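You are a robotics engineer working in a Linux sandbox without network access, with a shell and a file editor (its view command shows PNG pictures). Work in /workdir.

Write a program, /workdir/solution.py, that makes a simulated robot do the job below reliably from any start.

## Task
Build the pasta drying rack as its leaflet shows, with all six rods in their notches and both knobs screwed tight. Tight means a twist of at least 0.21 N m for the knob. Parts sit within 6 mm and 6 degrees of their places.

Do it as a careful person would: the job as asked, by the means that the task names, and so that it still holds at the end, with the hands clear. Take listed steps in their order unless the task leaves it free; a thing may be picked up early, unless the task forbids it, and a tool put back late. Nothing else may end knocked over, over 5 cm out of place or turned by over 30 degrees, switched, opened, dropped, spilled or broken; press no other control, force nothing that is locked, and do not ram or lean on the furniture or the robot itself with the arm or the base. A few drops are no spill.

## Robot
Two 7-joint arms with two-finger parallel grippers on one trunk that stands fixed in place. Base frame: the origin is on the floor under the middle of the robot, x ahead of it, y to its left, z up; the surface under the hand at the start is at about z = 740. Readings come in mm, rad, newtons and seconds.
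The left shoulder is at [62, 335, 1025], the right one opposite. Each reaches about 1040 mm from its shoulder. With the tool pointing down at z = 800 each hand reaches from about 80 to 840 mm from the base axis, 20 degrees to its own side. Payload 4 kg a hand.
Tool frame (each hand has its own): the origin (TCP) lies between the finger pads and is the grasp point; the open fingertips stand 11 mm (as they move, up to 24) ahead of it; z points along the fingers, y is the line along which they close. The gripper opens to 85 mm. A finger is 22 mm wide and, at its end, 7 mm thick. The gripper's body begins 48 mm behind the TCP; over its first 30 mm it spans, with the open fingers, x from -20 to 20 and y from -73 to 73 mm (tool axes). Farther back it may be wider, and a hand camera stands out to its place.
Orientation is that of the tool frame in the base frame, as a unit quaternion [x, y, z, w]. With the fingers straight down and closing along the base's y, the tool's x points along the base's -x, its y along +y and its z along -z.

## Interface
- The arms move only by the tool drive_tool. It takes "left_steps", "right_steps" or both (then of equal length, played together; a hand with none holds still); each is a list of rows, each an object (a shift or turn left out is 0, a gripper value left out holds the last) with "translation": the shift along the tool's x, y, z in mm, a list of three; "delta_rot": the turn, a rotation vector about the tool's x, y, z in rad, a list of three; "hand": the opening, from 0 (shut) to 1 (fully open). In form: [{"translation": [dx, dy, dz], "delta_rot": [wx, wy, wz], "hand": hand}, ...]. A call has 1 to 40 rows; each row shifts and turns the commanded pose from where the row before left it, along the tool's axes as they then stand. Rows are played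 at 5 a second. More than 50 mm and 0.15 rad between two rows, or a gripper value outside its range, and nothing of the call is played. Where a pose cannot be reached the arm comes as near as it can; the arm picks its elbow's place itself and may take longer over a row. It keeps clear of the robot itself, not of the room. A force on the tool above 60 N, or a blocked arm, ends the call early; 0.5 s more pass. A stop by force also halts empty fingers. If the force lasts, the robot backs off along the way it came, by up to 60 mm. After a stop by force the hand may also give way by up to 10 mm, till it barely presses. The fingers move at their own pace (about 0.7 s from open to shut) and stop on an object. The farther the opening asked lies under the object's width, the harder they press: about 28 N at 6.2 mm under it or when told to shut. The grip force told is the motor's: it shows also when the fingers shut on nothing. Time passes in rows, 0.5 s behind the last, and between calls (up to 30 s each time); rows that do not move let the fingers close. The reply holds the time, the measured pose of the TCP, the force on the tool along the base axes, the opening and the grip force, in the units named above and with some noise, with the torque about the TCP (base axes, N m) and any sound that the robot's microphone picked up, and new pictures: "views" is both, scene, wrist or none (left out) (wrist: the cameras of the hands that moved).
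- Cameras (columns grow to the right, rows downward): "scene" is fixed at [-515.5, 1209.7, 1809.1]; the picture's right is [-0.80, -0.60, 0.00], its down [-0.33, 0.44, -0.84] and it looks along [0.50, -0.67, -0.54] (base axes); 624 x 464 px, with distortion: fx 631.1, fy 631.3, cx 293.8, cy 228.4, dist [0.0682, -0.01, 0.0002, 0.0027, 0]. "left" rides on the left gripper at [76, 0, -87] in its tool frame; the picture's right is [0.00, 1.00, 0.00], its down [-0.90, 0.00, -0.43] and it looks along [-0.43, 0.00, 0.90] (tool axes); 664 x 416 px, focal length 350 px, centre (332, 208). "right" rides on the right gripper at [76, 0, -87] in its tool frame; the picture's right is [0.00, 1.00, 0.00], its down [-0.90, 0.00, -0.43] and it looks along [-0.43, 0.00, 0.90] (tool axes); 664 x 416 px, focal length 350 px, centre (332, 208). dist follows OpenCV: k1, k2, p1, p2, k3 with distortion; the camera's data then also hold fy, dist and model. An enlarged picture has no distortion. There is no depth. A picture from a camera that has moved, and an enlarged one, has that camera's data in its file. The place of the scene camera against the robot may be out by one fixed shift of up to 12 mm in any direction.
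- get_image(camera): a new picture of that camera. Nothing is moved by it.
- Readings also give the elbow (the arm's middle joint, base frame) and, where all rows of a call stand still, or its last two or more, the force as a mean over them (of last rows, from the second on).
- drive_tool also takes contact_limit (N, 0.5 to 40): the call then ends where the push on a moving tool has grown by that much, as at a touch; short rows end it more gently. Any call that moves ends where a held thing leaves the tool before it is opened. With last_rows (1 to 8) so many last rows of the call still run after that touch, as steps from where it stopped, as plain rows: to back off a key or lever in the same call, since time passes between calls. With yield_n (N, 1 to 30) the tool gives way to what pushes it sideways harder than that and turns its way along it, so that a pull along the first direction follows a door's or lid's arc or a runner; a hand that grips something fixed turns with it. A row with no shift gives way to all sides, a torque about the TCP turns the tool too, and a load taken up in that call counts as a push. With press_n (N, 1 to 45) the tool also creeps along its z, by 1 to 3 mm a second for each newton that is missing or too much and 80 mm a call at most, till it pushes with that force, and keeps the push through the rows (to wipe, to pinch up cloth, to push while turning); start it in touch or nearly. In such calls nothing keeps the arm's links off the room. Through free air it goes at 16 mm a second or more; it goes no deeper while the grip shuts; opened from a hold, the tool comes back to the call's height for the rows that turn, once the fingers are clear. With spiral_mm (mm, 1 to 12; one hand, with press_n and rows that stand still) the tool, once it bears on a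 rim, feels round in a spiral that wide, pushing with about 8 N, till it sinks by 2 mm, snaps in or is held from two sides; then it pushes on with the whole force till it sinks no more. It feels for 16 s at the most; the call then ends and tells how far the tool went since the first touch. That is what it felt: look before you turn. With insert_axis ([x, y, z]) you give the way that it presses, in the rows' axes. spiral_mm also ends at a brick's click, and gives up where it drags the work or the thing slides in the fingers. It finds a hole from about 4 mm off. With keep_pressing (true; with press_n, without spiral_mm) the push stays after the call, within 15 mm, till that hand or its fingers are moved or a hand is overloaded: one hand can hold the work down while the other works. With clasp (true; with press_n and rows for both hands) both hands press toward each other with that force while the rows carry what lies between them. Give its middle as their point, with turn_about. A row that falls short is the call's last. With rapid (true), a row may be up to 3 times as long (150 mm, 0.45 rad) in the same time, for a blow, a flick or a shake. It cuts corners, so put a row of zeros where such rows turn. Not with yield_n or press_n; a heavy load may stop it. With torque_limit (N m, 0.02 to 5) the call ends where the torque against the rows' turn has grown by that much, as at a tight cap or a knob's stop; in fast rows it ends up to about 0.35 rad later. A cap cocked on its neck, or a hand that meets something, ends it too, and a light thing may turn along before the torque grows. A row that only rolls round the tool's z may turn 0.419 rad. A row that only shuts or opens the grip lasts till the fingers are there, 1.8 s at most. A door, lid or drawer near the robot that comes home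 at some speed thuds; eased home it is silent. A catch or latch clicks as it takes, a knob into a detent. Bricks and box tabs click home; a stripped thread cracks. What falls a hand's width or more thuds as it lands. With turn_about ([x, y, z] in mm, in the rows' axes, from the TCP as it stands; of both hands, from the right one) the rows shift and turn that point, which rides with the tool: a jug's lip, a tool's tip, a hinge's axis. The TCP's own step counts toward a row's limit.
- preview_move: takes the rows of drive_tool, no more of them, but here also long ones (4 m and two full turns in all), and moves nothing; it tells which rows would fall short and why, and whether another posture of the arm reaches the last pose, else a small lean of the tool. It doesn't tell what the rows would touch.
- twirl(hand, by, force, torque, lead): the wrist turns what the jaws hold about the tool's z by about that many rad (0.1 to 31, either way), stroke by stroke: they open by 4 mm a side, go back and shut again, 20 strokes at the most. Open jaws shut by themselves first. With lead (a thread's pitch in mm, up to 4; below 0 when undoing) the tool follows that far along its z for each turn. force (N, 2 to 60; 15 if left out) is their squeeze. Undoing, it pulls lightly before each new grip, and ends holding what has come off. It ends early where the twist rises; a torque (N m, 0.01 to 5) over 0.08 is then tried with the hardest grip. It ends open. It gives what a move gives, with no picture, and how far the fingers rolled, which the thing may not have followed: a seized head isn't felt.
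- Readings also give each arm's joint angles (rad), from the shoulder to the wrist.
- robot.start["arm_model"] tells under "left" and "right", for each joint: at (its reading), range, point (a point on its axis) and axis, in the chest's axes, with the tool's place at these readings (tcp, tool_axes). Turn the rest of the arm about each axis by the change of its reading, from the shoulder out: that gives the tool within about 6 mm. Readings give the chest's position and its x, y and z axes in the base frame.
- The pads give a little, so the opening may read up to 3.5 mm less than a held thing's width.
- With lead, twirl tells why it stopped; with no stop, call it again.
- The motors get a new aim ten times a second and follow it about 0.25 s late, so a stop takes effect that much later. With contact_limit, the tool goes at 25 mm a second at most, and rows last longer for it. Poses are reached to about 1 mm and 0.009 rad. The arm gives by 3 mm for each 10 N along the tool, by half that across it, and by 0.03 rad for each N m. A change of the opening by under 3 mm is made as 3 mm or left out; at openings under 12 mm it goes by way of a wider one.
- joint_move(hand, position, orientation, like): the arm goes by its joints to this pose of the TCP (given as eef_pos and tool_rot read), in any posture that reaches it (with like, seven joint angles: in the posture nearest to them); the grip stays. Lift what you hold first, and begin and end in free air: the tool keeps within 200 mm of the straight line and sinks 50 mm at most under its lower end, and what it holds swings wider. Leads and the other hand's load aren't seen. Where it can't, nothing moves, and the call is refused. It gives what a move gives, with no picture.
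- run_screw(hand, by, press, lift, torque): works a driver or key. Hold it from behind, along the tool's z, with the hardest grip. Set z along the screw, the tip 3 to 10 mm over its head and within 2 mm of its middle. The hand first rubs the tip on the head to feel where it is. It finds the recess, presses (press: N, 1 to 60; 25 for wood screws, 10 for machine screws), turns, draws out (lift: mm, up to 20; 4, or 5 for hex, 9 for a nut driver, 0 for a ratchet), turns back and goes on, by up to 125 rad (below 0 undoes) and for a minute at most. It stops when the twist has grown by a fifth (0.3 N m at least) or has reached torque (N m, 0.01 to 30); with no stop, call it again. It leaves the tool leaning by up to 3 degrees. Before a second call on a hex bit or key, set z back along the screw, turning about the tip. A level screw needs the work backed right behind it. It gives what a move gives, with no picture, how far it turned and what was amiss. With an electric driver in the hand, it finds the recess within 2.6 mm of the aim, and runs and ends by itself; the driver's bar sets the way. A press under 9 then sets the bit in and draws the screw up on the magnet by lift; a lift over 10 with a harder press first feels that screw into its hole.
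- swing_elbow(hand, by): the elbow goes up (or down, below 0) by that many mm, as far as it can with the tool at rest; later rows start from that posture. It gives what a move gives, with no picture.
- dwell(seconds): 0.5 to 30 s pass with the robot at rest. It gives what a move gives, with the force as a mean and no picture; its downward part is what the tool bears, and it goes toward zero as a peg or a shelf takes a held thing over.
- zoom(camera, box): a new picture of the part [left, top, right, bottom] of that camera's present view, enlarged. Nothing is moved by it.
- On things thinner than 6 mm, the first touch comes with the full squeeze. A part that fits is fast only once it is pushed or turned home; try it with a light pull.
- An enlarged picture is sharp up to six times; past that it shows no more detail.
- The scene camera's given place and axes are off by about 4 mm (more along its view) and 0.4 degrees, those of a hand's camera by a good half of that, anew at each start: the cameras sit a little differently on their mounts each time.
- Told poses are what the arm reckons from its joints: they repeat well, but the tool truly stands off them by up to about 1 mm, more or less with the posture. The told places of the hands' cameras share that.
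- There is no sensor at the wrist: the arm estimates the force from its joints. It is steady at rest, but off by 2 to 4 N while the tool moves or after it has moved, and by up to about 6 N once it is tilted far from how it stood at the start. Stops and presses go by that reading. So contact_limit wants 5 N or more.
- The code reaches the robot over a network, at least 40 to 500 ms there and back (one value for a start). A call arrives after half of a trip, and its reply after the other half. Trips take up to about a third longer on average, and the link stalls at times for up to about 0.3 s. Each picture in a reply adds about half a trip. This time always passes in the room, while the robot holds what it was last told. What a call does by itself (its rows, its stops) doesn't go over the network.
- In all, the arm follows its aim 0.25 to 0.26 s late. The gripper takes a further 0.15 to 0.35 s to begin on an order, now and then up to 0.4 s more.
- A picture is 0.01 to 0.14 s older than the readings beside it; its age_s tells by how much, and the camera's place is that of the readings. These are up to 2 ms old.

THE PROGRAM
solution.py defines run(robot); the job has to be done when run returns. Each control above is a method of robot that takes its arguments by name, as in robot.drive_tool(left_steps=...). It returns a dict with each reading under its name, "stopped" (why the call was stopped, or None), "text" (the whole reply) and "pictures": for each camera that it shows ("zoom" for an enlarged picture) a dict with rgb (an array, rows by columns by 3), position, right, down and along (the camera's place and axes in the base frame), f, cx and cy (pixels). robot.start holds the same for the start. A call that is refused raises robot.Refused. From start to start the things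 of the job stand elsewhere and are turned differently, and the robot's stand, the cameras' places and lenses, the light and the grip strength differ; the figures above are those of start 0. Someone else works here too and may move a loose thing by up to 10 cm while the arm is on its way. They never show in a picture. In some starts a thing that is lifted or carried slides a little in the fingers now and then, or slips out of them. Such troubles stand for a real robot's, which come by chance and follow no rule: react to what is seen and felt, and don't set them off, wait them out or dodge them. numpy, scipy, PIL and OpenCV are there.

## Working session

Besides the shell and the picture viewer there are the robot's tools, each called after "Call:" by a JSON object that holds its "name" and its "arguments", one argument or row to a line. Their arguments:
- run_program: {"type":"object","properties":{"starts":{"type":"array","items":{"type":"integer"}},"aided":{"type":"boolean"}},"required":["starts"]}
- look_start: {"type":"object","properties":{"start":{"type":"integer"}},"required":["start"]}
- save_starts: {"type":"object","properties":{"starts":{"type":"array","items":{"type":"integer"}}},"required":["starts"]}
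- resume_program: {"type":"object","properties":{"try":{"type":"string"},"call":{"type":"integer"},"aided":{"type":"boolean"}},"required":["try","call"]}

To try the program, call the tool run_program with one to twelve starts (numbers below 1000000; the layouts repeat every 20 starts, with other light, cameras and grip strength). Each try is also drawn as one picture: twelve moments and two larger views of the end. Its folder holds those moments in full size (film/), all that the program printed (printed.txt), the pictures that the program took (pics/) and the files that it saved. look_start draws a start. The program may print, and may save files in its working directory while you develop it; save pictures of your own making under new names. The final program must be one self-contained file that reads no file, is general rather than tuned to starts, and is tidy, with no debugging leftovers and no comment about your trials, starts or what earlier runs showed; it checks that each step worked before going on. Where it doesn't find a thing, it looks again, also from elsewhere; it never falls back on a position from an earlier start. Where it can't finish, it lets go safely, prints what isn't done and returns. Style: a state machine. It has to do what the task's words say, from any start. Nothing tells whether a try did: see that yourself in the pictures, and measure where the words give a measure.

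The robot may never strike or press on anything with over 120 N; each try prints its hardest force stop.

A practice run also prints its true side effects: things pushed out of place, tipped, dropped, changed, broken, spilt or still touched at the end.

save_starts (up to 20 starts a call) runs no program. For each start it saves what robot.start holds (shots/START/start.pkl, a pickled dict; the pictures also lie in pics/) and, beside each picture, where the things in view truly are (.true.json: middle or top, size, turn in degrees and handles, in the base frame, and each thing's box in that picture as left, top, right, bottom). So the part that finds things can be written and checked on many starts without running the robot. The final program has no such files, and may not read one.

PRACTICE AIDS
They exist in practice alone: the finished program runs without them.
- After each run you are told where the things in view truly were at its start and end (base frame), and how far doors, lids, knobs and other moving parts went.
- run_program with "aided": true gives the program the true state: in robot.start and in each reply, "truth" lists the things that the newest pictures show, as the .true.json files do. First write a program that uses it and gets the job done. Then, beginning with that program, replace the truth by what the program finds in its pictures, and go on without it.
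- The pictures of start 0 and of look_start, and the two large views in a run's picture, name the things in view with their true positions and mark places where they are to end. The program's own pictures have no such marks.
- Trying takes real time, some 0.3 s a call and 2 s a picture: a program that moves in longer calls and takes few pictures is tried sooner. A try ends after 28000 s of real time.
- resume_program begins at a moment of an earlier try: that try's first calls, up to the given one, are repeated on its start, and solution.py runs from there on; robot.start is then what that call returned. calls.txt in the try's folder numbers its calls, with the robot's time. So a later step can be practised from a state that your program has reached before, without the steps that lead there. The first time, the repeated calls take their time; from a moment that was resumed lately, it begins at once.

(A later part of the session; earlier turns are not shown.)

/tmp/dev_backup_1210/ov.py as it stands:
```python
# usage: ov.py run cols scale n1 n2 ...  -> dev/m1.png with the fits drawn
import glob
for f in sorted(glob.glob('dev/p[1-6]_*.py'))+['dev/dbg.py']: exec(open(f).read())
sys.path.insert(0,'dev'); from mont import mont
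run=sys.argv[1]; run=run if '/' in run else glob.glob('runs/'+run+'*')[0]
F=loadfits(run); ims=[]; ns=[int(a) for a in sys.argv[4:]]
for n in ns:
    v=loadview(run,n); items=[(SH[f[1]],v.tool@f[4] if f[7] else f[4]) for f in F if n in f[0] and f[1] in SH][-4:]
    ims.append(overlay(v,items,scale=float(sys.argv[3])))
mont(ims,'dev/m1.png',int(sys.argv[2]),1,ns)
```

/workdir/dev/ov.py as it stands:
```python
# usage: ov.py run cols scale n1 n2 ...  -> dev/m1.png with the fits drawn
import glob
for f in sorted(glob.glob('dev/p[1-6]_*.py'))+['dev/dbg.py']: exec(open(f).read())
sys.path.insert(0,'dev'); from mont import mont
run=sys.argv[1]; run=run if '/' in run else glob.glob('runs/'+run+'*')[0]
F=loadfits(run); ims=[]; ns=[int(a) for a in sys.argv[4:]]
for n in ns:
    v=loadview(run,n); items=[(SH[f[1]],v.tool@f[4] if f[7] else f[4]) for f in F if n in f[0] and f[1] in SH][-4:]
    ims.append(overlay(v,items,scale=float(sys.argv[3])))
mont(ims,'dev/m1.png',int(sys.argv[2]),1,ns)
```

```bash
cd /workdir; export OMP_NUM_THREADS=1; python3 dev/ov.py 020_start52 2 1 33 34 35 36; grep -n '## misfit' runs/020_start54/log.txt | cut -c1-170; grep -n '## misfit' runs/020_start53/log.txt | cut -c1-170
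```

```text
123: 237.0 ## misfit check post [3.5 1.3] [493.8 100.4 870.8] ([493.0, 103.0, 870.0], 2.0, 0)
170: 306.5 ## misfit check post [2.3 1.6] [264.5  97.3 867.8] ([263.0, 94.0, 870.0], -178.0, 0)
211: 372.0 ## misfit check notched arm [1.3 0.9] [494.4 102.8 947.1] ([493.0, 102.0, 949.0], -178.0, 0)
256: 450.9 ## misfit check notched arm [0.9 1.1] [264.3  94.1 946.8] ([263.0, 94.0, 949.0], 2.0, 0)
330: 569.5 ## misfit check rod [5.1 0.4] [380.6  65.9 951.3] ([380.0, 71.0, 953.0], -178.0, 11)
339: 591.0 ## misfit choose rod [1.4 0.1] [380.8  70.7 952.2] ([380.0, 71.0, 953.0], -178.0, 11)
386: 655.4 ## misfit check rod [1.5 0.3] [378.7 125.8 954.9] ([377.0, 126.0, 953.0], 2.0, 11)
433: 721.9 ## misfit check rod [3.9 0.4] [377.9  36.5 952.3] ([381.0, 37.0, 953.0], -178.0, 11)
478: 784.7 ## misfit check rod [1.2 0.2] [377.  160.2 951.6] ([376.0, 160.0, 953.0], 2.0, 11)
524: 843.0 ## misfit check rod [2.6 0.3] [381.3   3.1 951.4] ([383.0, 3.0, 953.0], -178.0, 11)
569: 903.8 ## misfit check rod [2.1 0.2] [376.4 194.8 951.4] ([374.0, 194.0, 953.0], 2.0, 11)
578: 918.1 ## misfit review rod [1.2 0.1] [381.5  70.4 952.3] ([380.0, 71.0, 953.0], -178.0, 11)
580: 918.1 ## misfit review rod [0.9 0.1] [378.4 126.2 952.3] ([377.0, 126.0, 953.0], 2.0, 11)
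582: 918.1 ## misfit review rod [4.1 0.2] [377.8  36.5 952.6] ([381.0, 37.0, 953.0], -178.0, 11)
584: 918.1 ## misfit review rod [1.2 0.2] [376.9 160.  952.1] ([376.0, 160.0, 953.0], 2.0, 11)
586: 918.1 ## misfit review rod [0.8 0.1] [383.9   2.3 952.6] ([383.0, 2.0, 953.0], -178.0, 11)
588: 918.1 ## misfit review rod [1.2 0.1] [375.2 193.7 952. ] ([374.0, 194.0, 953.0], 2.0, 11)
638:1003.0 ## misfit check keeper strip [1.5 0.8] [263.4  95.4 965.2] ([263.0, 94.0, 965.0], 2.0, 0)
745:1198.2 ## misfit check keeper strip [5.9 3.9] [494.7  96.4 969.4] ([493.0, 96.0, 971.0], -177.0, 3)
754:1215.9 ## misfit choose keeper strip [7.3 3.8] [494.5  95.7 970.7] ([493.0, 96.0, 971.0], -177.0, 3)
795:1270.2 ## misfit check keeper strip [1.9 1.3] [494.3 102.8 963.6] ([494.0, 103.0, 965.0], -178.0, 0)
873:1626.3 ## misfit check knob [1.1 0.7] [263.6  94.3 979.8] ([264.0, 94.0, 980.0], -155.0, 0)
931:1918.2 ## misfit check knob [1.7 0.3] [493.8 102.7 978.8] ([493.0, 103.0, 980.0], -20.0, 0)
940:1935.7 ## misfit review rod [0.9 0.3] [380.   70.5 953.6] ([382.0, 70.0, 953.0], -178.0, 11)
942:1935.7 ## misfit review rod [1.5 0.6] [378.3 125.9 953.2] ([377.0, 126.0, 953.0], 2.0, 11)
944:1935.7 ## misfit review rod [4.  0.2] [376.9  36.3 953.6] ([384.0, 36.0, 953.0], -178.0, 11)
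946:1935.7 ## misfit review rod [1.5 0.8] [376.  159.6 952.7] ([375.0, 160.0, 953.0], 2.0, 11)
948:1935.7 ## misfit review rod [2.2 0.3] [380.1   2.6 953.4] ([383.0, 2.0, 953.0], -178.0, 11)
950:1935.7 ## misfit review rod [2.  0.7] [376.2 193.7 953. ] ([373.0, 194.0, 953.0], 2.0, 11)
954:1935.7 ## misfit review knob [1.5 0.3] [264.6  93.6 979.6] ([264.0, 94.0, 980.0], -156.0, 0)
956:1935.7 ## misfit review knob [0.7 0.4] [494.3 102.8 979.7] ([493.0, 103.0, 980.0], -20.0, 0)
225: 432.2 ## misfit check post [1.  0.4] [444.4 193.4 870.8] ([444.0, 194.0, 870.0], -110.0, 0)
267: 504.6 ## misfit check notched arm [0.6 0.3] [363.9 -21.9 949.3] ([364.0, -22.0, 949.0], 70.0, 0)
308: 568.5 ## misfit check notched arm [0.5 0.6] [444.4 194.1 948.9] ([444.0, 194.0, 949.0], -110.0, 0)
352: 628.8 ## misfit check rod [0.8 0.1] [429.6  75.5 954.1] ([430.0, 76.0, 953.0], -110.0, 11)
401: 704.9 ## misfit check rod [5.3 0.8] [379.1  99.7 950.8] ([377.0, 96.0, 953.0], 70.0, 11)
412: 728.9 ## misfit choose rod [1.3 0.2] [376.8  95.  953.5] ([377.0, 96.0, 953.0], 70.0, 11)
460: 800.0 ## misfit check rod [1.1 0.5] [460.9  64.3 953.1] ([462.0, 64.0, 953.0], -110.0, 11)
505: 856.7 ## misfit check rod [0.5 0.2] [345.5 107.5 954.1] ([346.0, 108.0, 953.0], -110.0, 11)
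549: 914.8 ## misfit check rod [0.8 0.2] [314.7 120.2 954.3] ([314.0, 120.0, 953.0], -110.0, 11)
593: 978.4 ## misfit check rod [0.8 0.4] [493.4  52.3 953.1] ([493.0, 52.0, 953.0], 70.0, 11)
602: 999.9 ## misfit review rod [1.6 0.3] [430.   75.7 952.4] ([430.0, 76.0, 953.0], -110.0, 11)
604: 999.9 ## misfit review rod [2.  0.3] [377.1  95.2 952. ] ([377.0, 96.0, 953.0], 70.0, 11)
606: 999.9 ## misfit review rod [1.8 0.3] [461.6  63.3 952.5] ([461.0, 64.0, 953.0], -110.0, 11)
608: 999.9 ## misfit review rod [1.6 0.3] [345.6 107.3 952.3] ([346.0, 108.0, 953.0], -110.0, 11)
610: 999.9 ## misfit review rod [1.5 0.2] [493.8  51.8 952.6] ([493.0, 52.0, 953.0], 70.0, 11)
612: 999.9 ## misfit review rod [1.6 0.3] [313.8 119.9 952.3] ([314.0, 120.0, 953.0], -110.0, 11)
659:1077.4 ## misfit check keeper strip [0.3 1. ] [364.1 -21.4 965.3] ([364.0, -22.0, 965.0], 70.0, 0)
702:1147.5 ## misfit check keeper strip [0.6 1. ] [443.3 194.  965.2] ([444.0, 194.0, 965.0], -110.0, 0)
770:1471.7 ## misfit check knob [1.6 0.5] [362.8 -21.6 981.2] ([364.0, -22.0, 980.0], -177.0, 0)
850:1807.1 ## misfit check knob [1.2 0.9] [442.9 194.1 981.2] ([444.0, 194.0, 980.0], -43.0, 0)
859:1828.9 ## misfit review rod [2.2 0.1] [430.   75.5 951.7] ([431.0, 78.0, 953.0], -110.0, 11)
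861:1828.9 ## misfit review rod [1.6 0.1] [377.1  94.8 952.4] ([378.0, 95.0, 953.0], 70.0, 11)
863:1828.9 ## misfit review rod [2.5 0.3] [462.2  64.2 951.3] ([463.0, 66.0, 953.0], -110.0, 11)
865:1828.9 ## misfit review rod [1.4 0.1] [345.6 107.6 952.4] ([345.0, 105.0, 953.0], -110.0, 11)
867:1828.9 ## misfit review rod [2.4 0.1] [494.1  52.  951.7] ([494.0, 54.0, 953.0], 70.0, 11)
869:1828.9 ## misfit review rod [2.  0.1] [313.9 120.1 952.3] ([313.0, 117.0, 953.0], -110.0, 11)
873:1828.9 ## misfit review knob [1.  0.4] [363.8 -21.8 979.7] ([364.0, -22.0, 980.0], -178.0, 0)
875:1828.9 ## misfit review knob [1. 1.] [443.6 194.2 979.8] ([444.0, 194.0, 980.0], -43.0, 0)
```

View /workdir/dev/m1.png

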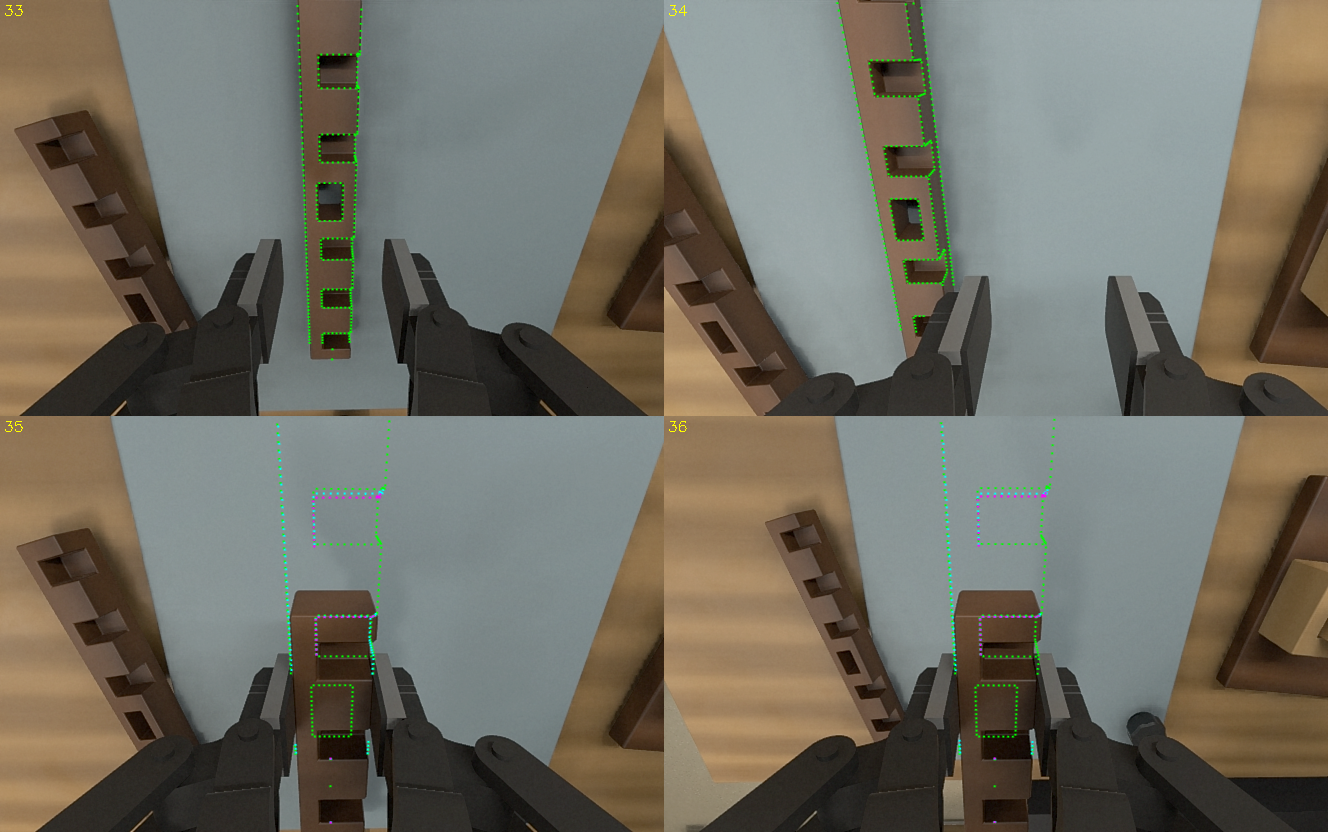

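```bash
cd /workdir; cut -c1-190 runs/020_start54/log.txt | sed -n '640,760p' | grep -v 'creep\|jump' | grep -v 'best \(rod\|board\|base\)'
```

```text
1003.0 STATE approach call 721 keeper strip left tilt 1/0 [535.8, -178.7, 762.5] [-2.6, 1.9, 0.1] -> [493.3, 102.9, 964.8] [-177.6, 0.0, -0.0]
1021.0    best keeper [116, 117] [536.0, -179.0, 762.0] [-2.6, 2.3, -0.2] d [0.23 -0.29 -0.44 -0.32 0.37 0.02] sup 0.96 len 983
1021.0 STATE pick call 731
1025.7   descended [[0.17, 0.28, -0.07]] dt 2.9
1027.5   guarded left left [0.2 0.3 1.1] F [-1.5 -0.8  1.6]
1032.8    STOP left stopped in row 5 (left hand): the held thing left the tool; the commanded pose is now the measured one
1032.8 ## PICK: the keeper strip slipped out of the left hand
1032.8 STATE recover call 740
1037.5 STATE survey call 744
1106.8    best keeper [118, 119, 120, 121, 122, 123, 124, 125, 126] [263.8, 94.2, 963.3] [-177.6, -3.3, 0.6] d [0.92 1.20 -3.45 0.63 -2.34 0.16] sup 0.81 len 1512
1106.8    best keeper [118, 119, 120, 121, 122, 123, 124, 125, 126] [494.9, 103.2, 953.0] [2.5, -0.4, 0.1] d [1.94 5.40 -14.29 0.15 -0.54 0.27] sup 0.52 len 1280
1106.8 FOUND 27s 11 built; 2 trays; base [379.2, 97.9, 794.8] [2.2, 0.2, -0.0]
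1106.8       knob [261.6, 561.8, 758.5] [0.0, 0.0, 0.0] err 2
1106.8       knob [280.9, 318.0, 761.5] [0.0, 0.0, 0.0] err 2
1106.8       keeper strip [514.3, -178.5, 763.8] [6.8, -16.7, -0.3] err 2
1106.8 STATE choose call 782
1106.8 STATE approach call 782 keeper strip left tilt 16/0 [514.3, -178.5, 763.8] [6.8, -16.7, -0.3] -> [494.6, 102.5, 965.4] [2.2, 0.2, -0.0]
1151.2    best keeper [127, 128] [515.6, -176.9, 757.4] [6.7, -13.8, 0.1] d [-0.41 1.52 -6.50 0.33 2.87 -0.03] sup 0.80 len 1127
1151.2 STATE choose call 791
1151.2 STATE approach call 791 keeper strip left tilt 13/0 [515.6, -176.9, 757.4] [6.7, -13.8, 0.1] -> [494.6, 102.5, 965.4] [2.2, 0.2, -0.0]
1157.2    best keeper [129, 130] [515.2, -177.1, 757.8] [6.8, -12.2, 0.1] d [-0.37 -0.14 0.51 0.05 1.59 0.08] sup 0.79 len 1088
1157.2 STATE pick call 797
1162.4   descended [[-0.36, 0.26, -0.23]] dt 3.3
1164.2   guarded left left [0.4 0.4 0.3] F [-0.6 -2.6 -0.5]
1170.5    fit keeper* [131] [-0.9, -1.1, 22.6] [-90.0, -0.2, 180.0] d [1.08 0.73 -0.18 0.18 0.07 0.05] sup 0.87 len 264
1170.5    fit keeper* [131] [-1.4, -1.1, 23.1] [-90.0, -0.1, -179.5] d [1.08 1.31 -0.70 0.68 0.05 0.08] sup 0.88 len 265
1170.5    fit keeper* [131] [-1.5, -1.1, 23.2] [-90.0, -0.1, -179.5] d [1.08 1.39 -0.78 0.68 0.05 0.08] sup 0.89 len 265
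1170.5 STATE align call 808
1178.2    fit keeper* [132] [-1.1, -1.1, 22.7] [-90.0, -0.2, -180.0] d [0.06 0.23 -0.04 0.06 0.02 0.01] sup 0.87 len 264
1178.2    fit keeper* [132] [-4.5, -1.1, 22.6] [-90.0, -0.2, -179.6] d [0.05 3.60 0.07 0.43 0.01 0.02] sup 0.88 len 256
1178.2    fit keeper* [132] [-1.1, -1.1, 22.6] [-90.0, -0.2, -179.7] d [0.06 0.27 -0.03 0.38 0.02 0.02] sup 0.88 len 265
1178.2    fit arm [132] [494.4, 103.2, 947.9] [-177.5, -0.9, 0.2] d [0.77 0.10 -1.58 0.07 0.05 0.16] sup 0.81 len 434
1178.2    fit post [132] [492.1, 100.4, 870.8] [2.6, -0.2, 0.7] d [-0.42 1.44 0.05 -0.10 -0.03 -0.03] sup 0.52 len 108
1181.7    fit keeper* [133] [-1.2, -1.1, 22.7] [-90.0, -0.2, -179.9] d [-0.07 0.14 -0.08 0.08 0.03 -0.01] sup 0.87 len 264
1181.7    fit keeper* [133] [-1.4, -1.1, 22.9] [-90.0, -0.2, -179.6] d [-0.07 0.31 -0.25 0.33 0.02 -0.00] sup 0.88 len 265
1181.7    fit keeper* [133] [-1.4, -1.1, 22.9] [-90.0, -0.2, -179.6] d [-0.07 0.33 -0.26 0.35 0.02 -0.00] sup 0.87 len 265
1181.7    fit arm [132, 133] [494.1, 103.1, 948.2] [-177.5, -1.3, 0.3] d [0.40 0.13 0.22 0.18 -0.46 -0.07] sup 0.79 len 927
1181.7    fit post [132, 133] [494.3, 100.9, 870.9] [2.7, 0.0, 0.7] d [2.62 0.55 -0.17 -0.04 0.20 0.06] sup 0.50 len 222
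1184.1 STATE insert call 817
1186.6   descended [[0.06, 0.14, -0.32], [0.06, 0.14, -0.35]] dt 2.5
1188.2   guarded left left [ 0.4 -1.1  3.9] F [0.7 0.2 5.5]
1189.4    fit keeper* [134] [-1.0, -1.1, 22.9] [-89.9, -0.2, -179.8] d [-0.01 -0.20 -0.15 0.11 0.03 -0.05] sup 0.92 len 258
1189.4    fit keeper* [134] [-1.3, -1.1, 23.3] [-89.9, -0.2, -179.6] d [-0.01 0.05 -0.55 0.27 0.02 -0.03] sup 0.92 len 258
1189.4    fit keeper* [134] [-1.3, -1.1, 23.3] [-89.9, -0.2, -179.7] d [-0.01 0.09 -0.60 0.24 0.02 -0.03] sup 0.92 len 258
1194.4 STATE check call 826
1198.2    best keeper [135, 136] [494.4, 96.3, 969.5] [2.9, 2.0, 3.4] d [-0.59 -2.27 1.89 3.08 2.18 0.64] sup 0.93 len 1146
1198.2    fit arm [135, 136] [494.3, 103.2, 948.1] [-177.5, -1.3, 0.4] d [-0.29 -0.07 -0.06 0.01 0.05 0.04] sup 0.83 len 235
1198.2    fit post [135, 136] [494.2, 102.2, 870.9] [2.7, 0.0, 0.6] d [-0.31 1.18 0.07 -0.06 0.00 0.01] sup 0.76 len 86
1198.2 ## misfit check keeper strip [5.9 3.9] [494.7  96.4 969.4] ([493.0, 96.0, 971.0], -177.0, 3)
1198.2 STATE choose call 831
1215.9    best keeper [137, 138, 139] [494.5, 95.7, 970.7] [2.9, 1.1, 3.6] d [-0.27 -0.66 1.29 0.19 -0.85 0.04] sup 0.92 len 2286
1215.9 ## misfit choose keeper strip [7.3 3.8] [494.5  95.7 970.7] ([493.0, 96.0, 971.0], -177.0, 3)
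1215.9 STATE approach call 842 keeper strip left tilt 3/0 [494.5, 95.7, 970.7] [2.9, 1.1, 3.6] -> [493.7, 102.3, 964.0] [2.2, 0.2, -0.0]
1228.5    best keeper [140, 141] [493.9, 95.8, 970.4] [2.9, 3.1, 3.2] d [-0.55 0.15 -0.34 -0.36 2.00 -0.12] sup 0.92 len 1136
```

```bash
cd /workdir; f(){ t=$(grep "$2" runs/020_start$1/log.txt | head -1 | awk '{print $1}'); cut -c1-190 runs/020_start$1/log.txt | grep -v 'creep\|jump' | awk -v t=$t -v a=$3 -v b=$4 '$1>=t-a && $1<=t+b' | grep -v 'rod\|base'; }; f 55 'CHOOSE: no keeper' 90 150; grep 'keeper\|board' runs/020_start55/log.txt | head -12 | cut -c1-190; grep -n 'keeper\|board' runs/020_start51/log.txt | grep -v 'fit keeper' | cut -c1-170 | head -30
```

```text
 754.1    fit arm [95, 96] [504.6, 138.3, 947.9] [163.5, -1.4, 0.0] d [0.68 -0.39 -0.29 0.03 -0.00 -0.20] sup 0.83 len 824
 754.1    fit arm [95, 96] [282.6, 202.3, 948.3] [-16.4, 1.2, 0.2] d [-0.05 -1.12 0.10 -0.10 0.01 0.01] sup 0.73 len 132
 754.1 STATE choose call 562
 754.1 STATE review call 562
 770.3 STATE choose call 573
 770.3 STATE approach call 573 keeper strip right tilt 0/0 [492.5, -156.6, 762.4] [3.4, -0.2, 0.2] -> [282.9, 201.3, 963.9] [163.8, -0.0, -0.1]
 789.9    best keeper [100, 101] [491.8, -156.3, 761.1] [3.5, 2.8, 0.3] d [-0.71 0.43 -1.26 0.07 3.00 0.04] sup 0.98 len 928
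 789.9    fit keeper [100, 101] [538.6, -152.0, 758.1] [3.5, -8.9, 0.6] d [-0.06 1.02 -6.12 0.30 -0.89 0.00] sup 0.80 len 1044
 789.9 STATE pick call 584
 797.5   descended [[-0.41, -0.54, 0.02]] dt 5.9
 799.3   guarded right left [-0.1  0.4 -0.7] F [ 1.  -0.3 -2.2]
 805.6    fit keeper* [102] [0.8, 0.2, 15.3] [-90.0, -0.2, -179.6] d [-0.16 -0.27 0.00 0.07 -0.04 0.07] sup 0.89 len 221
 805.6    fit keeper* [102] [1.1, 0.1, 14.9] [-90.0, -0.2, -179.0] d [-0.15 -0.57 0.44 0.69 -0.03 0.06] sup 0.90 len 222
 805.6    fit keeper* [102] [1.2, 0.1, 14.7] [-90.0, -0.2, -178.9] d [-0.14 -0.66 0.56 0.84 -0.03 0.06] sup 0.90 len 222
 805.6 STATE align call 599
 818.6    fit keeper* [103] [0.8, 0.5, 15.5] [-89.9, -0.2, -179.6] d [-0.34 0.04 -0.15 0.10 -0.03 -0.12] sup 0.85 len 240
 818.6    fit keeper* [103] [-0.5, 0.5, 16.8] [-89.9, -0.2, 179.6] d [-0.34 1.35 -1.47 -0.73 -0.02 -0.13] sup 0.88 len 241
 818.6    fit keeper* [103] [-0.7, 0.5, 17.0] [-89.9, -0.2, 179.4] d [-0.32 1.56 -1.76 -0.98 -0.02 -0.15] sup 0.89 len 243
 818.6    fit arm [103] [284.1, 204.0, 948.1] [-16.6, 0.9, 0.3] d [0.90 0.91 -0.03 -0.00 -0.22 -0.26] sup 0.75 len 448
 818.6    fit post [103] [283.9, 203.9, 868.6] [163.6, -0.1, 0.0] d [0.25 -1.89 -0.07 0.14 0.02 -0.09] sup 0.79 len 106
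 821.2    fit keeper* [104] [1.0, 0.5, 15.3] [-89.9, -0.2, -179.6] d [0.05 -0.15 0.13 -0.05 -0.02 -0.05] sup 0.87 len 230
 821.2    fit keeper* [104] [1.8, 0.4, 14.2] [-89.9, -0.2, -179.8] d [0.14 -0.99 1.23 -0.29 -0.02 0.01] sup 0.87 len 218
 821.2    fit keeper* [104] [2.0, 0.3, 14.0] [-89.9, -0.2, -179.8] d [0.15 -1.14 1.42 -0.23 -0.02 0.01] sup 0.88 len 218
 821.2    fit arm [103, 104] [284.0, 203.9, 947.8] [-16.5, 0.7, 0.1] d [-0.06 -0.05 -0.31 -0.18 -0.29 0.16] sup 0.78 len 912
 821.2    fit post [103, 104] [284.0, 203.9, 868.5] [163.5, -0.1, 0.0] d [-0.18 -0.12 0.18 0.02 0.00 -0.07] sup 0.82 len 213
 822.5 STATE insert call 609
 831.4   descended [[-0.25, -1.04, 0.19], [-0.23, -1.04, 0.17]] dt 8.9
 833.4    STOP right stopped in row 5 (right hand): the force on the tool changed by as much as was asked; the commanded pose now lies on the row's line, as far along as t
 833.4   guarded right left [0.3 1.  5. ] F [ 0.3  0.2 -1.3]
 834.5    fit keeper* [105] [0.8, 0.5, 15.4] [-90.0, -0.2, -179.5] d [-0.10 0.13 -0.11 0.10 -0.03 0.11] sup 0.94 len 240
 834.5    fit keeper* [105] [0.6, 0.5, 15.8] [-90.0, -0.2, -179.2] d [-0.09 0.40 -0.45 0.35 -0.02 0.08] sup 0.95 len 241
 834.5    fit keeper* [105] [0.5, 0.5, 15.8] [-90.0, -0.2, -179.2] d [-0.09 0.44 -0.49 0.36 -0.02 0.08] sup 0.95 len 241
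 837.5 STATE check call 625
 841.1    best keeper [106, 107] [283.9, 204.1, 962.6] [163.7, -1.1, 0.2] d [0.44 -0.30 -3.79 -0.16 -1.23 -0.22] sup 0.92 len 839
 841.1    fit arm [106, 107] [284.8, 204.7, 948.4] [-16.2, 0.5, 0.1] d [0.45 0.93 0.64 0.00 -0.13 0.24] sup 0.92 len 328
 841.1    fit post [106, 107] [284.6, 204.6, 869.1] [163.6, -0.1, 0.0] d [0.11 0.13 -0.02 0.01 0.03 0.05] sup 0.74 len 95
 841.1 ## misfit check keeper strip [1.  1.1] [284.6 204.8 963.2] ([284.0, 203.0, 965.0], -16.0, 0)
 841.1 STATE choose call 630
 841.1 ## CHOOSE: no keeper strip can be gripped so that it reaches its place
 841.1 STATE recover call 630
 856.9 STATE survey call 632
 917.3    best board [108, 109, 110, 111, 112, 113, 114, 115, 116] [402.8, -161.6, 748.3] [3.6, -0.4, 0.3] d [1.17 -2.13 -1.74 0.31 -0.37 0.64] sup 0.60 len 10032
 917.3    best board [108, 109, 110, 111, 112, 113, 114, 115, 116] [417.4, 455.5, 748.3] [0.1, -0.3, -0.2] d [-0.56 -0.55 -1.66 -0.23 -0.27 0.11] sup 0.58 len 10540
 917.3    best keeper [108, 109, 110, 111, 112, 113, 114, 115, 116] [284.1, 203.1, 964.9] [163.8, -2.1, 0.0] d [-0.11 2.82 -0.54 -0.48 -0.79 0.23] sup 0.78 len 1980
 917.3    best keeper [108, 109, 110, 111, 112, 113, 114, 115, 116] [537.4, -153.0, 763.6] [3.6, -12.5, -0.2] d [-0.41 -0.84 5.67 -0.81 -3.63 0.10] sup 0.65 len 4537
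 917.3    best keeper [108, 109, 110, 111, 112, 113, 114, 115, 116] [504.5, 138.6, 954.4] [-16.4, 3.4, 0.0] d [-1.02 -1.94 -10.90 0.25 3.20 -0.07] sup 0.51 len 1334
 917.3       knob [289.1, 460.4, 758.5] [0.0, 0.0, 0.0] err 2
 917.3       knob [300.5, 548.9, 761.5] [0.0, 0.0, 0.0] err 2
 917.3       keeper strip [537.5, -153.0, 763.5] [3.6, -13.6, -0.2] err 2
 917.3 STATE choose call 666
 917.3 STATE approach call 666 keeper strip left tilt 13/0 [537.5, -153.0, 763.5] [3.6, -13.6, -0.2] -> [505.5, 139.0, 965.4] [-16.3, 0.2, -0.2]
 960.8    best keeper [117, 118] [537.2, -151.9, 759.5] [3.6, -11.2, -0.0] d [-1.15 1.14 -3.83 0.19 2.39 0.01] sup 0.82 len 1060
 960.8 STATE pick call 674
 965.3   descended [[0.51, -0.06, 0.11]] dt 2.6
 967.1   guarded left left [-0.6 -0.  -0.7] F [-1.9  0.1  0.9]
 973.2    fit keeper* [119] [-0.4, -0.8, 19.7] [-89.9, -0.1, -179.9] d [0.76 0.40 -0.31 0.31 0.05 0.27] sup 0.82 len 257
 973.2    fit keeper* [119] [-1.2, -0.7, 20.6] [-89.9, -0.1, -178.9] d [0.71 1.20 -1.23 1.30 0.05 0.27] sup 0.86 len 259
 973.2    fit keeper* [119] [0.2, -0.6, 19.1] [-89.5, -0.1, 178.1] d [0.56 -0.23 0.22 -1.65 0.04 -0.12] sup 0.79 len 255
 973.2 STATE align call 685
 980.4    fit keeper* [120] [-0.5, -0.8, 19.7] [-90.0, -0.1, -179.8] d [0.07 0.06 -0.06 0.10 0.03 0.06] sup 0.89 len 258
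 980.4    fit keeper* [120] [-0.4, -0.8, 19.6] [-90.0, -0.1, -179.3] d [0.08 0.01 0.05 0.64 0.03 0.06] sup 0.89 len 259
 980.4    fit keeper* [120] [-0.4, -0.8, 19.5] [-89.9, -0.1, -179.2] d [0.08 -0.04 0.13 0.74 0.03 0.05] sup 0.89 len 259
 980.4    fit arm [120] [504.9, 138.3, 948.2] [163.6, -1.3, 0.3] d [0.81 1.98 -1.35 -0.06 0.31 0.31] sup 0.81 len 465
 980.4    fit post [120] [504.2, 138.2, 868.9] [162.4, -0.3, 0.2] d [-0.02 0.10 -0.02 0.01 0.01 0.07] sup 0.82 len 112
 983.2    fit keeper* [121] [-0.7, -0.7, 19.8] [-89.9, -0.1, -179.7] d [-0.11 0.18 -0.12 0.14 0.02 -0.01] sup 0.81 len 258
 983.2    fit keeper* [121] [-0.9, -0.7, 20.1] [-89.9, -0.1, -179.1] d [-0.12 0.42 -0.35 0.69 0.02 -0.01] sup 0.82 len 259
 983.2    fit keeper* [121] [-0.8, -0.7, 20.0] [-89.9, -0.1, -179.0] d [-0.12 0.34 -0.31 0.80 0.01 -0.01] sup 0.82 len 259
 983.2    fit arm [120, 121] [504.7, 138.3, 948.3] [163.6, -1.0, 0.3] d [0.13 -0.01 0.18 0.01 0.35 0.03] sup 0.85 len 947
 983.2    fit post [120, 121] [504.0, 138.2, 869.2] [162.5, -0.2, 0.3] d [-0.03 0.08 0.07 0.01 0.02 0.07] sup 0.78 len 231
 984.6 STATE insert call 694
 987.0   descended [[-0.1, 0.05, -0.17], [-0.11, 0.06, -0.26]] dt 2.4
 988.9    STOP left stopped in row 5 (left hand): the force on the tool changed by as much as was asked; the commanded pose now lies on the row's line, as far along as th
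 988.9   guarded left left [ 0.2 -1.   7. ] F [-2.1  0.4  0.7]
 989.9    fit keeper* [122] [-0.7, -0.7, 19.9] [-89.9, -0.2, -179.6] d [0.01 0.01 -0.09 0.10 0.03 -0.00] sup 0.86 len 258
 989.9    fit keeper* [122] [-0.9, -0.7, 20.1] [-89.9, -0.2, -179.2] d [0.01 0.19 -0.28 0.45 0.03 -0.00] sup 0.87 len 259
 989.9    fit keeper* [122] [-0.9, -0.7, 20.1] [-89.9, -0.2, -179.2] d [0.01 0.19 -0.28 0.50 0.03 -0.00] sup 0.87 len 259
 131.2    best board [1, 2, 3, 4, 5, 6, 7] [411.0, 454.7, 748.7] [-0.1, -0.7, -0.8] d [-5.02 -1.32 -1.33 -0.79 -0.70 -0.07] sup 0.54 len 7055
 131.2    best board [1, 2, 3, 4, 5, 6, 7] [398.4, -162.1, 747.5] [3.5, -0.6, 0.6] d [-5.18 -2.44 -2.48 0.57 -0.65 0.48] sup 0.50 len 7428
 131.2       keeper strip [492.6, -155.9, 764.0] [3.6, -3.3, 0.4] err 2
 131.2       keeper strip [537.9, -153.1, 764.1] [3.5, -8.0, 0.3] err 2
 442.0    fit keeper [49, 50] [492.5, -156.6, 762.4] [3.4, -0.2, 0.2] d [-0.24 -0.71 -1.62 -0.21 3.14 -0.15] sup 0.88 len 1038
 770.3 STATE approach call 573 keeper strip right tilt 0/0 [492.5, -156.6, 762.4] [3.4, -0.2, 0.2] -> [282.9, 201.3, 963.9] [163.8, -0.0, -0.1]
 789.9    best keeper [100, 101] [491.8, -156.3, 761.1] [3.5, 2.8, 0.3] d [-0.71 0.43 -1.26 0.07 3.00 0.04] sup 0.98 len 928
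 789.9    fit keeper [100, 101] [538.6, -152.0, 758.1] [3.5, -8.9, 0.6] d [-0.06 1.02 -6.12 0.30 -0.89 0.00] sup 0.80 len 1044
 805.6    fit keeper* [102] [0.8, 0.2, 15.3] [-90.0, -0.2, -179.6] d [-0.16 -0.27 0.00 0.07 -0.04 0.07] sup 0.89 len 221
 805.6    fit keeper* [102] [1.1, 0.1, 14.9] [-90.0, -0.2, -179.0] d [-0.15 -0.57 0.44 0.69 -0.03 0.06] sup 0.90 len 222
 805.6    fit keeper* [102] [1.2, 0.1, 14.7] [-90.0, -0.2, -178.9] d [-0.14 -0.66 0.56 0.84 -0.03 0.06] sup 0.90 len 222
 818.6    fit keeper* [103] [0.8, 0.5, 15.5] [-89.9, -0.2, -179.6] d [-0.34 0.04 -0.15 0.10 -0.03 -0.12] sup 0.85 len 240
47: 145.0    best board [1, 2, 3, 4, 5, 6, 7] [393.2, -187.8, 748.2] [0.4, 0.1, 0.6] d [-4.79 -1.77 -1.81 0.55 0.09 0.44] sup 0.56 len 6241
48: 145.0    best board [1, 2, 3, 4, 5, 6, 7] [416.9, 467.4, 747.0] [-0.4, -0.4, -0.3] d [0.85 -0.62 -2.96 -0.33 -0.38 -0.37] sup 0.70 len 6786
61: 145.0       keeper strip [488.0, -187.1, 762.1] [0.4, -3.4, 0.2] err 1
63: 145.0       keeper strip [532.7, -186.6, 762.7] [0.4, 0.1, 0.2] err 1
544: 896.2 STATE approach call 582 keeper strip left tilt 0/0 [487.6, -186.9, 762.6] [0.5, -0.4, -0.2] -> [504.1, 172.7, 963.3] [-13.1, -0.1, -0.0]
549: 912.5    best keeper [101, 102] [487.6, -187.3, 762.6] [0.4, -0.2, 0.0] d [-0.05 -0.44 -0.02 0.25 0.18 -0.13] sup 0.95 len 944
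583: 967.5    best keeper [107, 108] [504.8, 173.2, 963.6] [-13.0, 0.2, -0.1] d [-0.28 0.40 -2.43 0.04 0.58 0.17] sup 0.97 len 943
586: 967.5 ## misfit check keeper strip [0.7 0.4] [505.  173.1 963.6] ([505.0, 174.0, 965.0], 167.0, 0)
588: 967.5 ## CHOOSE: no keeper strip can be gripped so that it reaches its place
619:1055.8    best board [109, 110, 111, 112, 113, 114, 115, 116, 117] [398.5, -188.2, 748.4] [0.4, -0.0, 0.1] d [2.53 -2.19 -1.56 0.13 -0.04 0.37] sup 0.73 len 9127
620:1055.8    best board [109, 110, 111, 112, 113, 114, 115, 116, 117] [417.2, 467.6, 747.6] [-0.4, -0.2, -0.1] d [-2.80 -0.39 -2.42 -0.14 -0.22 -0.39] sup 0.63 len 10370
627:1055.8    best keeper [109, 110, 111, 112, 113, 114, 115, 116, 117] [504.9, 173.5, 963.9] [-13.0, 0.3, -0.0] d [-0.72 -1.56 0.05 0.50 -0.08 -0.47] sup 0.86 len 2477
628:1055.8    best keeper [109, 110, 111, 112, 113, 114, 115, 116, 117] [532.1, -187.0, 762.9] [0.4, -1.8, 0.0] d [-0.18 -0.05 -0.20 -0.28 -3.27 0.05] sup 0.76 len 4232
629:1055.8    best keeper [109, 110, 111, 112, 113, 114, 115, 116, 117] [280.7, 223.5, 954.2] [-12.9, -1.0, 0.2] d [0.26 -2.06 -10.56 0.60 -1.02 -0.16] sup 0.48 len 1745
633:1055.8       keeper strip [532.1, -187.0, 762.9] [0.4, -1.8, 0.0] err 0
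644:1093.0    best keeper [118, 119, 120] [532.2, -186.6, 763.1] [0.4, 0.9, -0.0] d [0.10 0.35 0.27 -0.08 2.69 -0.01] sup 0.85 len 2069
645:1093.0 STATE approach call 687 keeper strip right tilt 0/0 [532.2, -186.6, 763.1] [0.4, 0.9, -0.0] -> [280.6, 225.4, 964.0] [167.3, -0.0, 0.4]
649:1103.1    best keeper [121, 122] [532.3, -186.9, 762.8] [0.5, 2.2, 0.1] d [0.15 -0.24 -0.38 0.11 1.30 0.12] sup 0.97 len 986
681:1160.2    best keeper [127, 128] [280.4, 225.0, 964.5] [167.4, -1.1, 0.2] d [0.52 0.18 -0.01 -0.21 -1.12 -0.02] sup 0.95 len 979
684:1160.2 ## misfit check keeper strip [0.5 1.2] [280.7 225.4 964.3] ([280.0, 224.0, 965.0], -13.0, 0)
906:1985.3    best keeper [174, 175, 176] [504.4, 173.2, 964.0] [-11.9, 0.9, 0.2] d [-1.73 -1.80 1.51 0.53 0.52 -1.07] sup 0.81 len 2089
907:1985.3    best keeper [174, 175, 176] [281.0, 224.6, 964.5] [168.7, -2.6, 0.0] d [-0.50 -0.14 0.92 -0.06 -1.43 0.09] sup 0.79 len 1719
```

```bash
cd /workdir; export OMP_NUM_THREADS=1; python3 dev/ov.py 020_start54 2 1 129 130 131 133; cp dev/m1.png dev/m2.png; python3 dev/ov.py 020_start55 2 1 100 101 117 118; grep -n -i 'keeper\|BOARD\|CRADLES\|RIM' dev/p1_geometry.py
```

```text
178:def keeper_shape():
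179:    shape = Shape("keeper").block(26, 224, -5, 5)
197:def board_shape():
198:    """A board that the parts come on. Origin in the middle of its top, x toward its rim."""
199:    return Shape("board").block(330, 260, -10, 0, bevel=0.4).block(6, 260, 0, 16, 162, 0.4)
202:def fence_shape(cradles):
203:    """What stands up from a board: the rim and, on the one for the rods, two rails of cradles."""
205:    for y in (-78, 78) if cradles else ():
236:BASE, POST, ARM, KEEPER, ROD, KNOB = base_shape(), post_shape(), arm_shape(), keeper_shape(), rod_shape(), knob_shape()
237:BOARD, RIM, CRADLES, LEAFLET = board_shape(), fence_shape(False), fence_shape(True), leaflet_shape()
```

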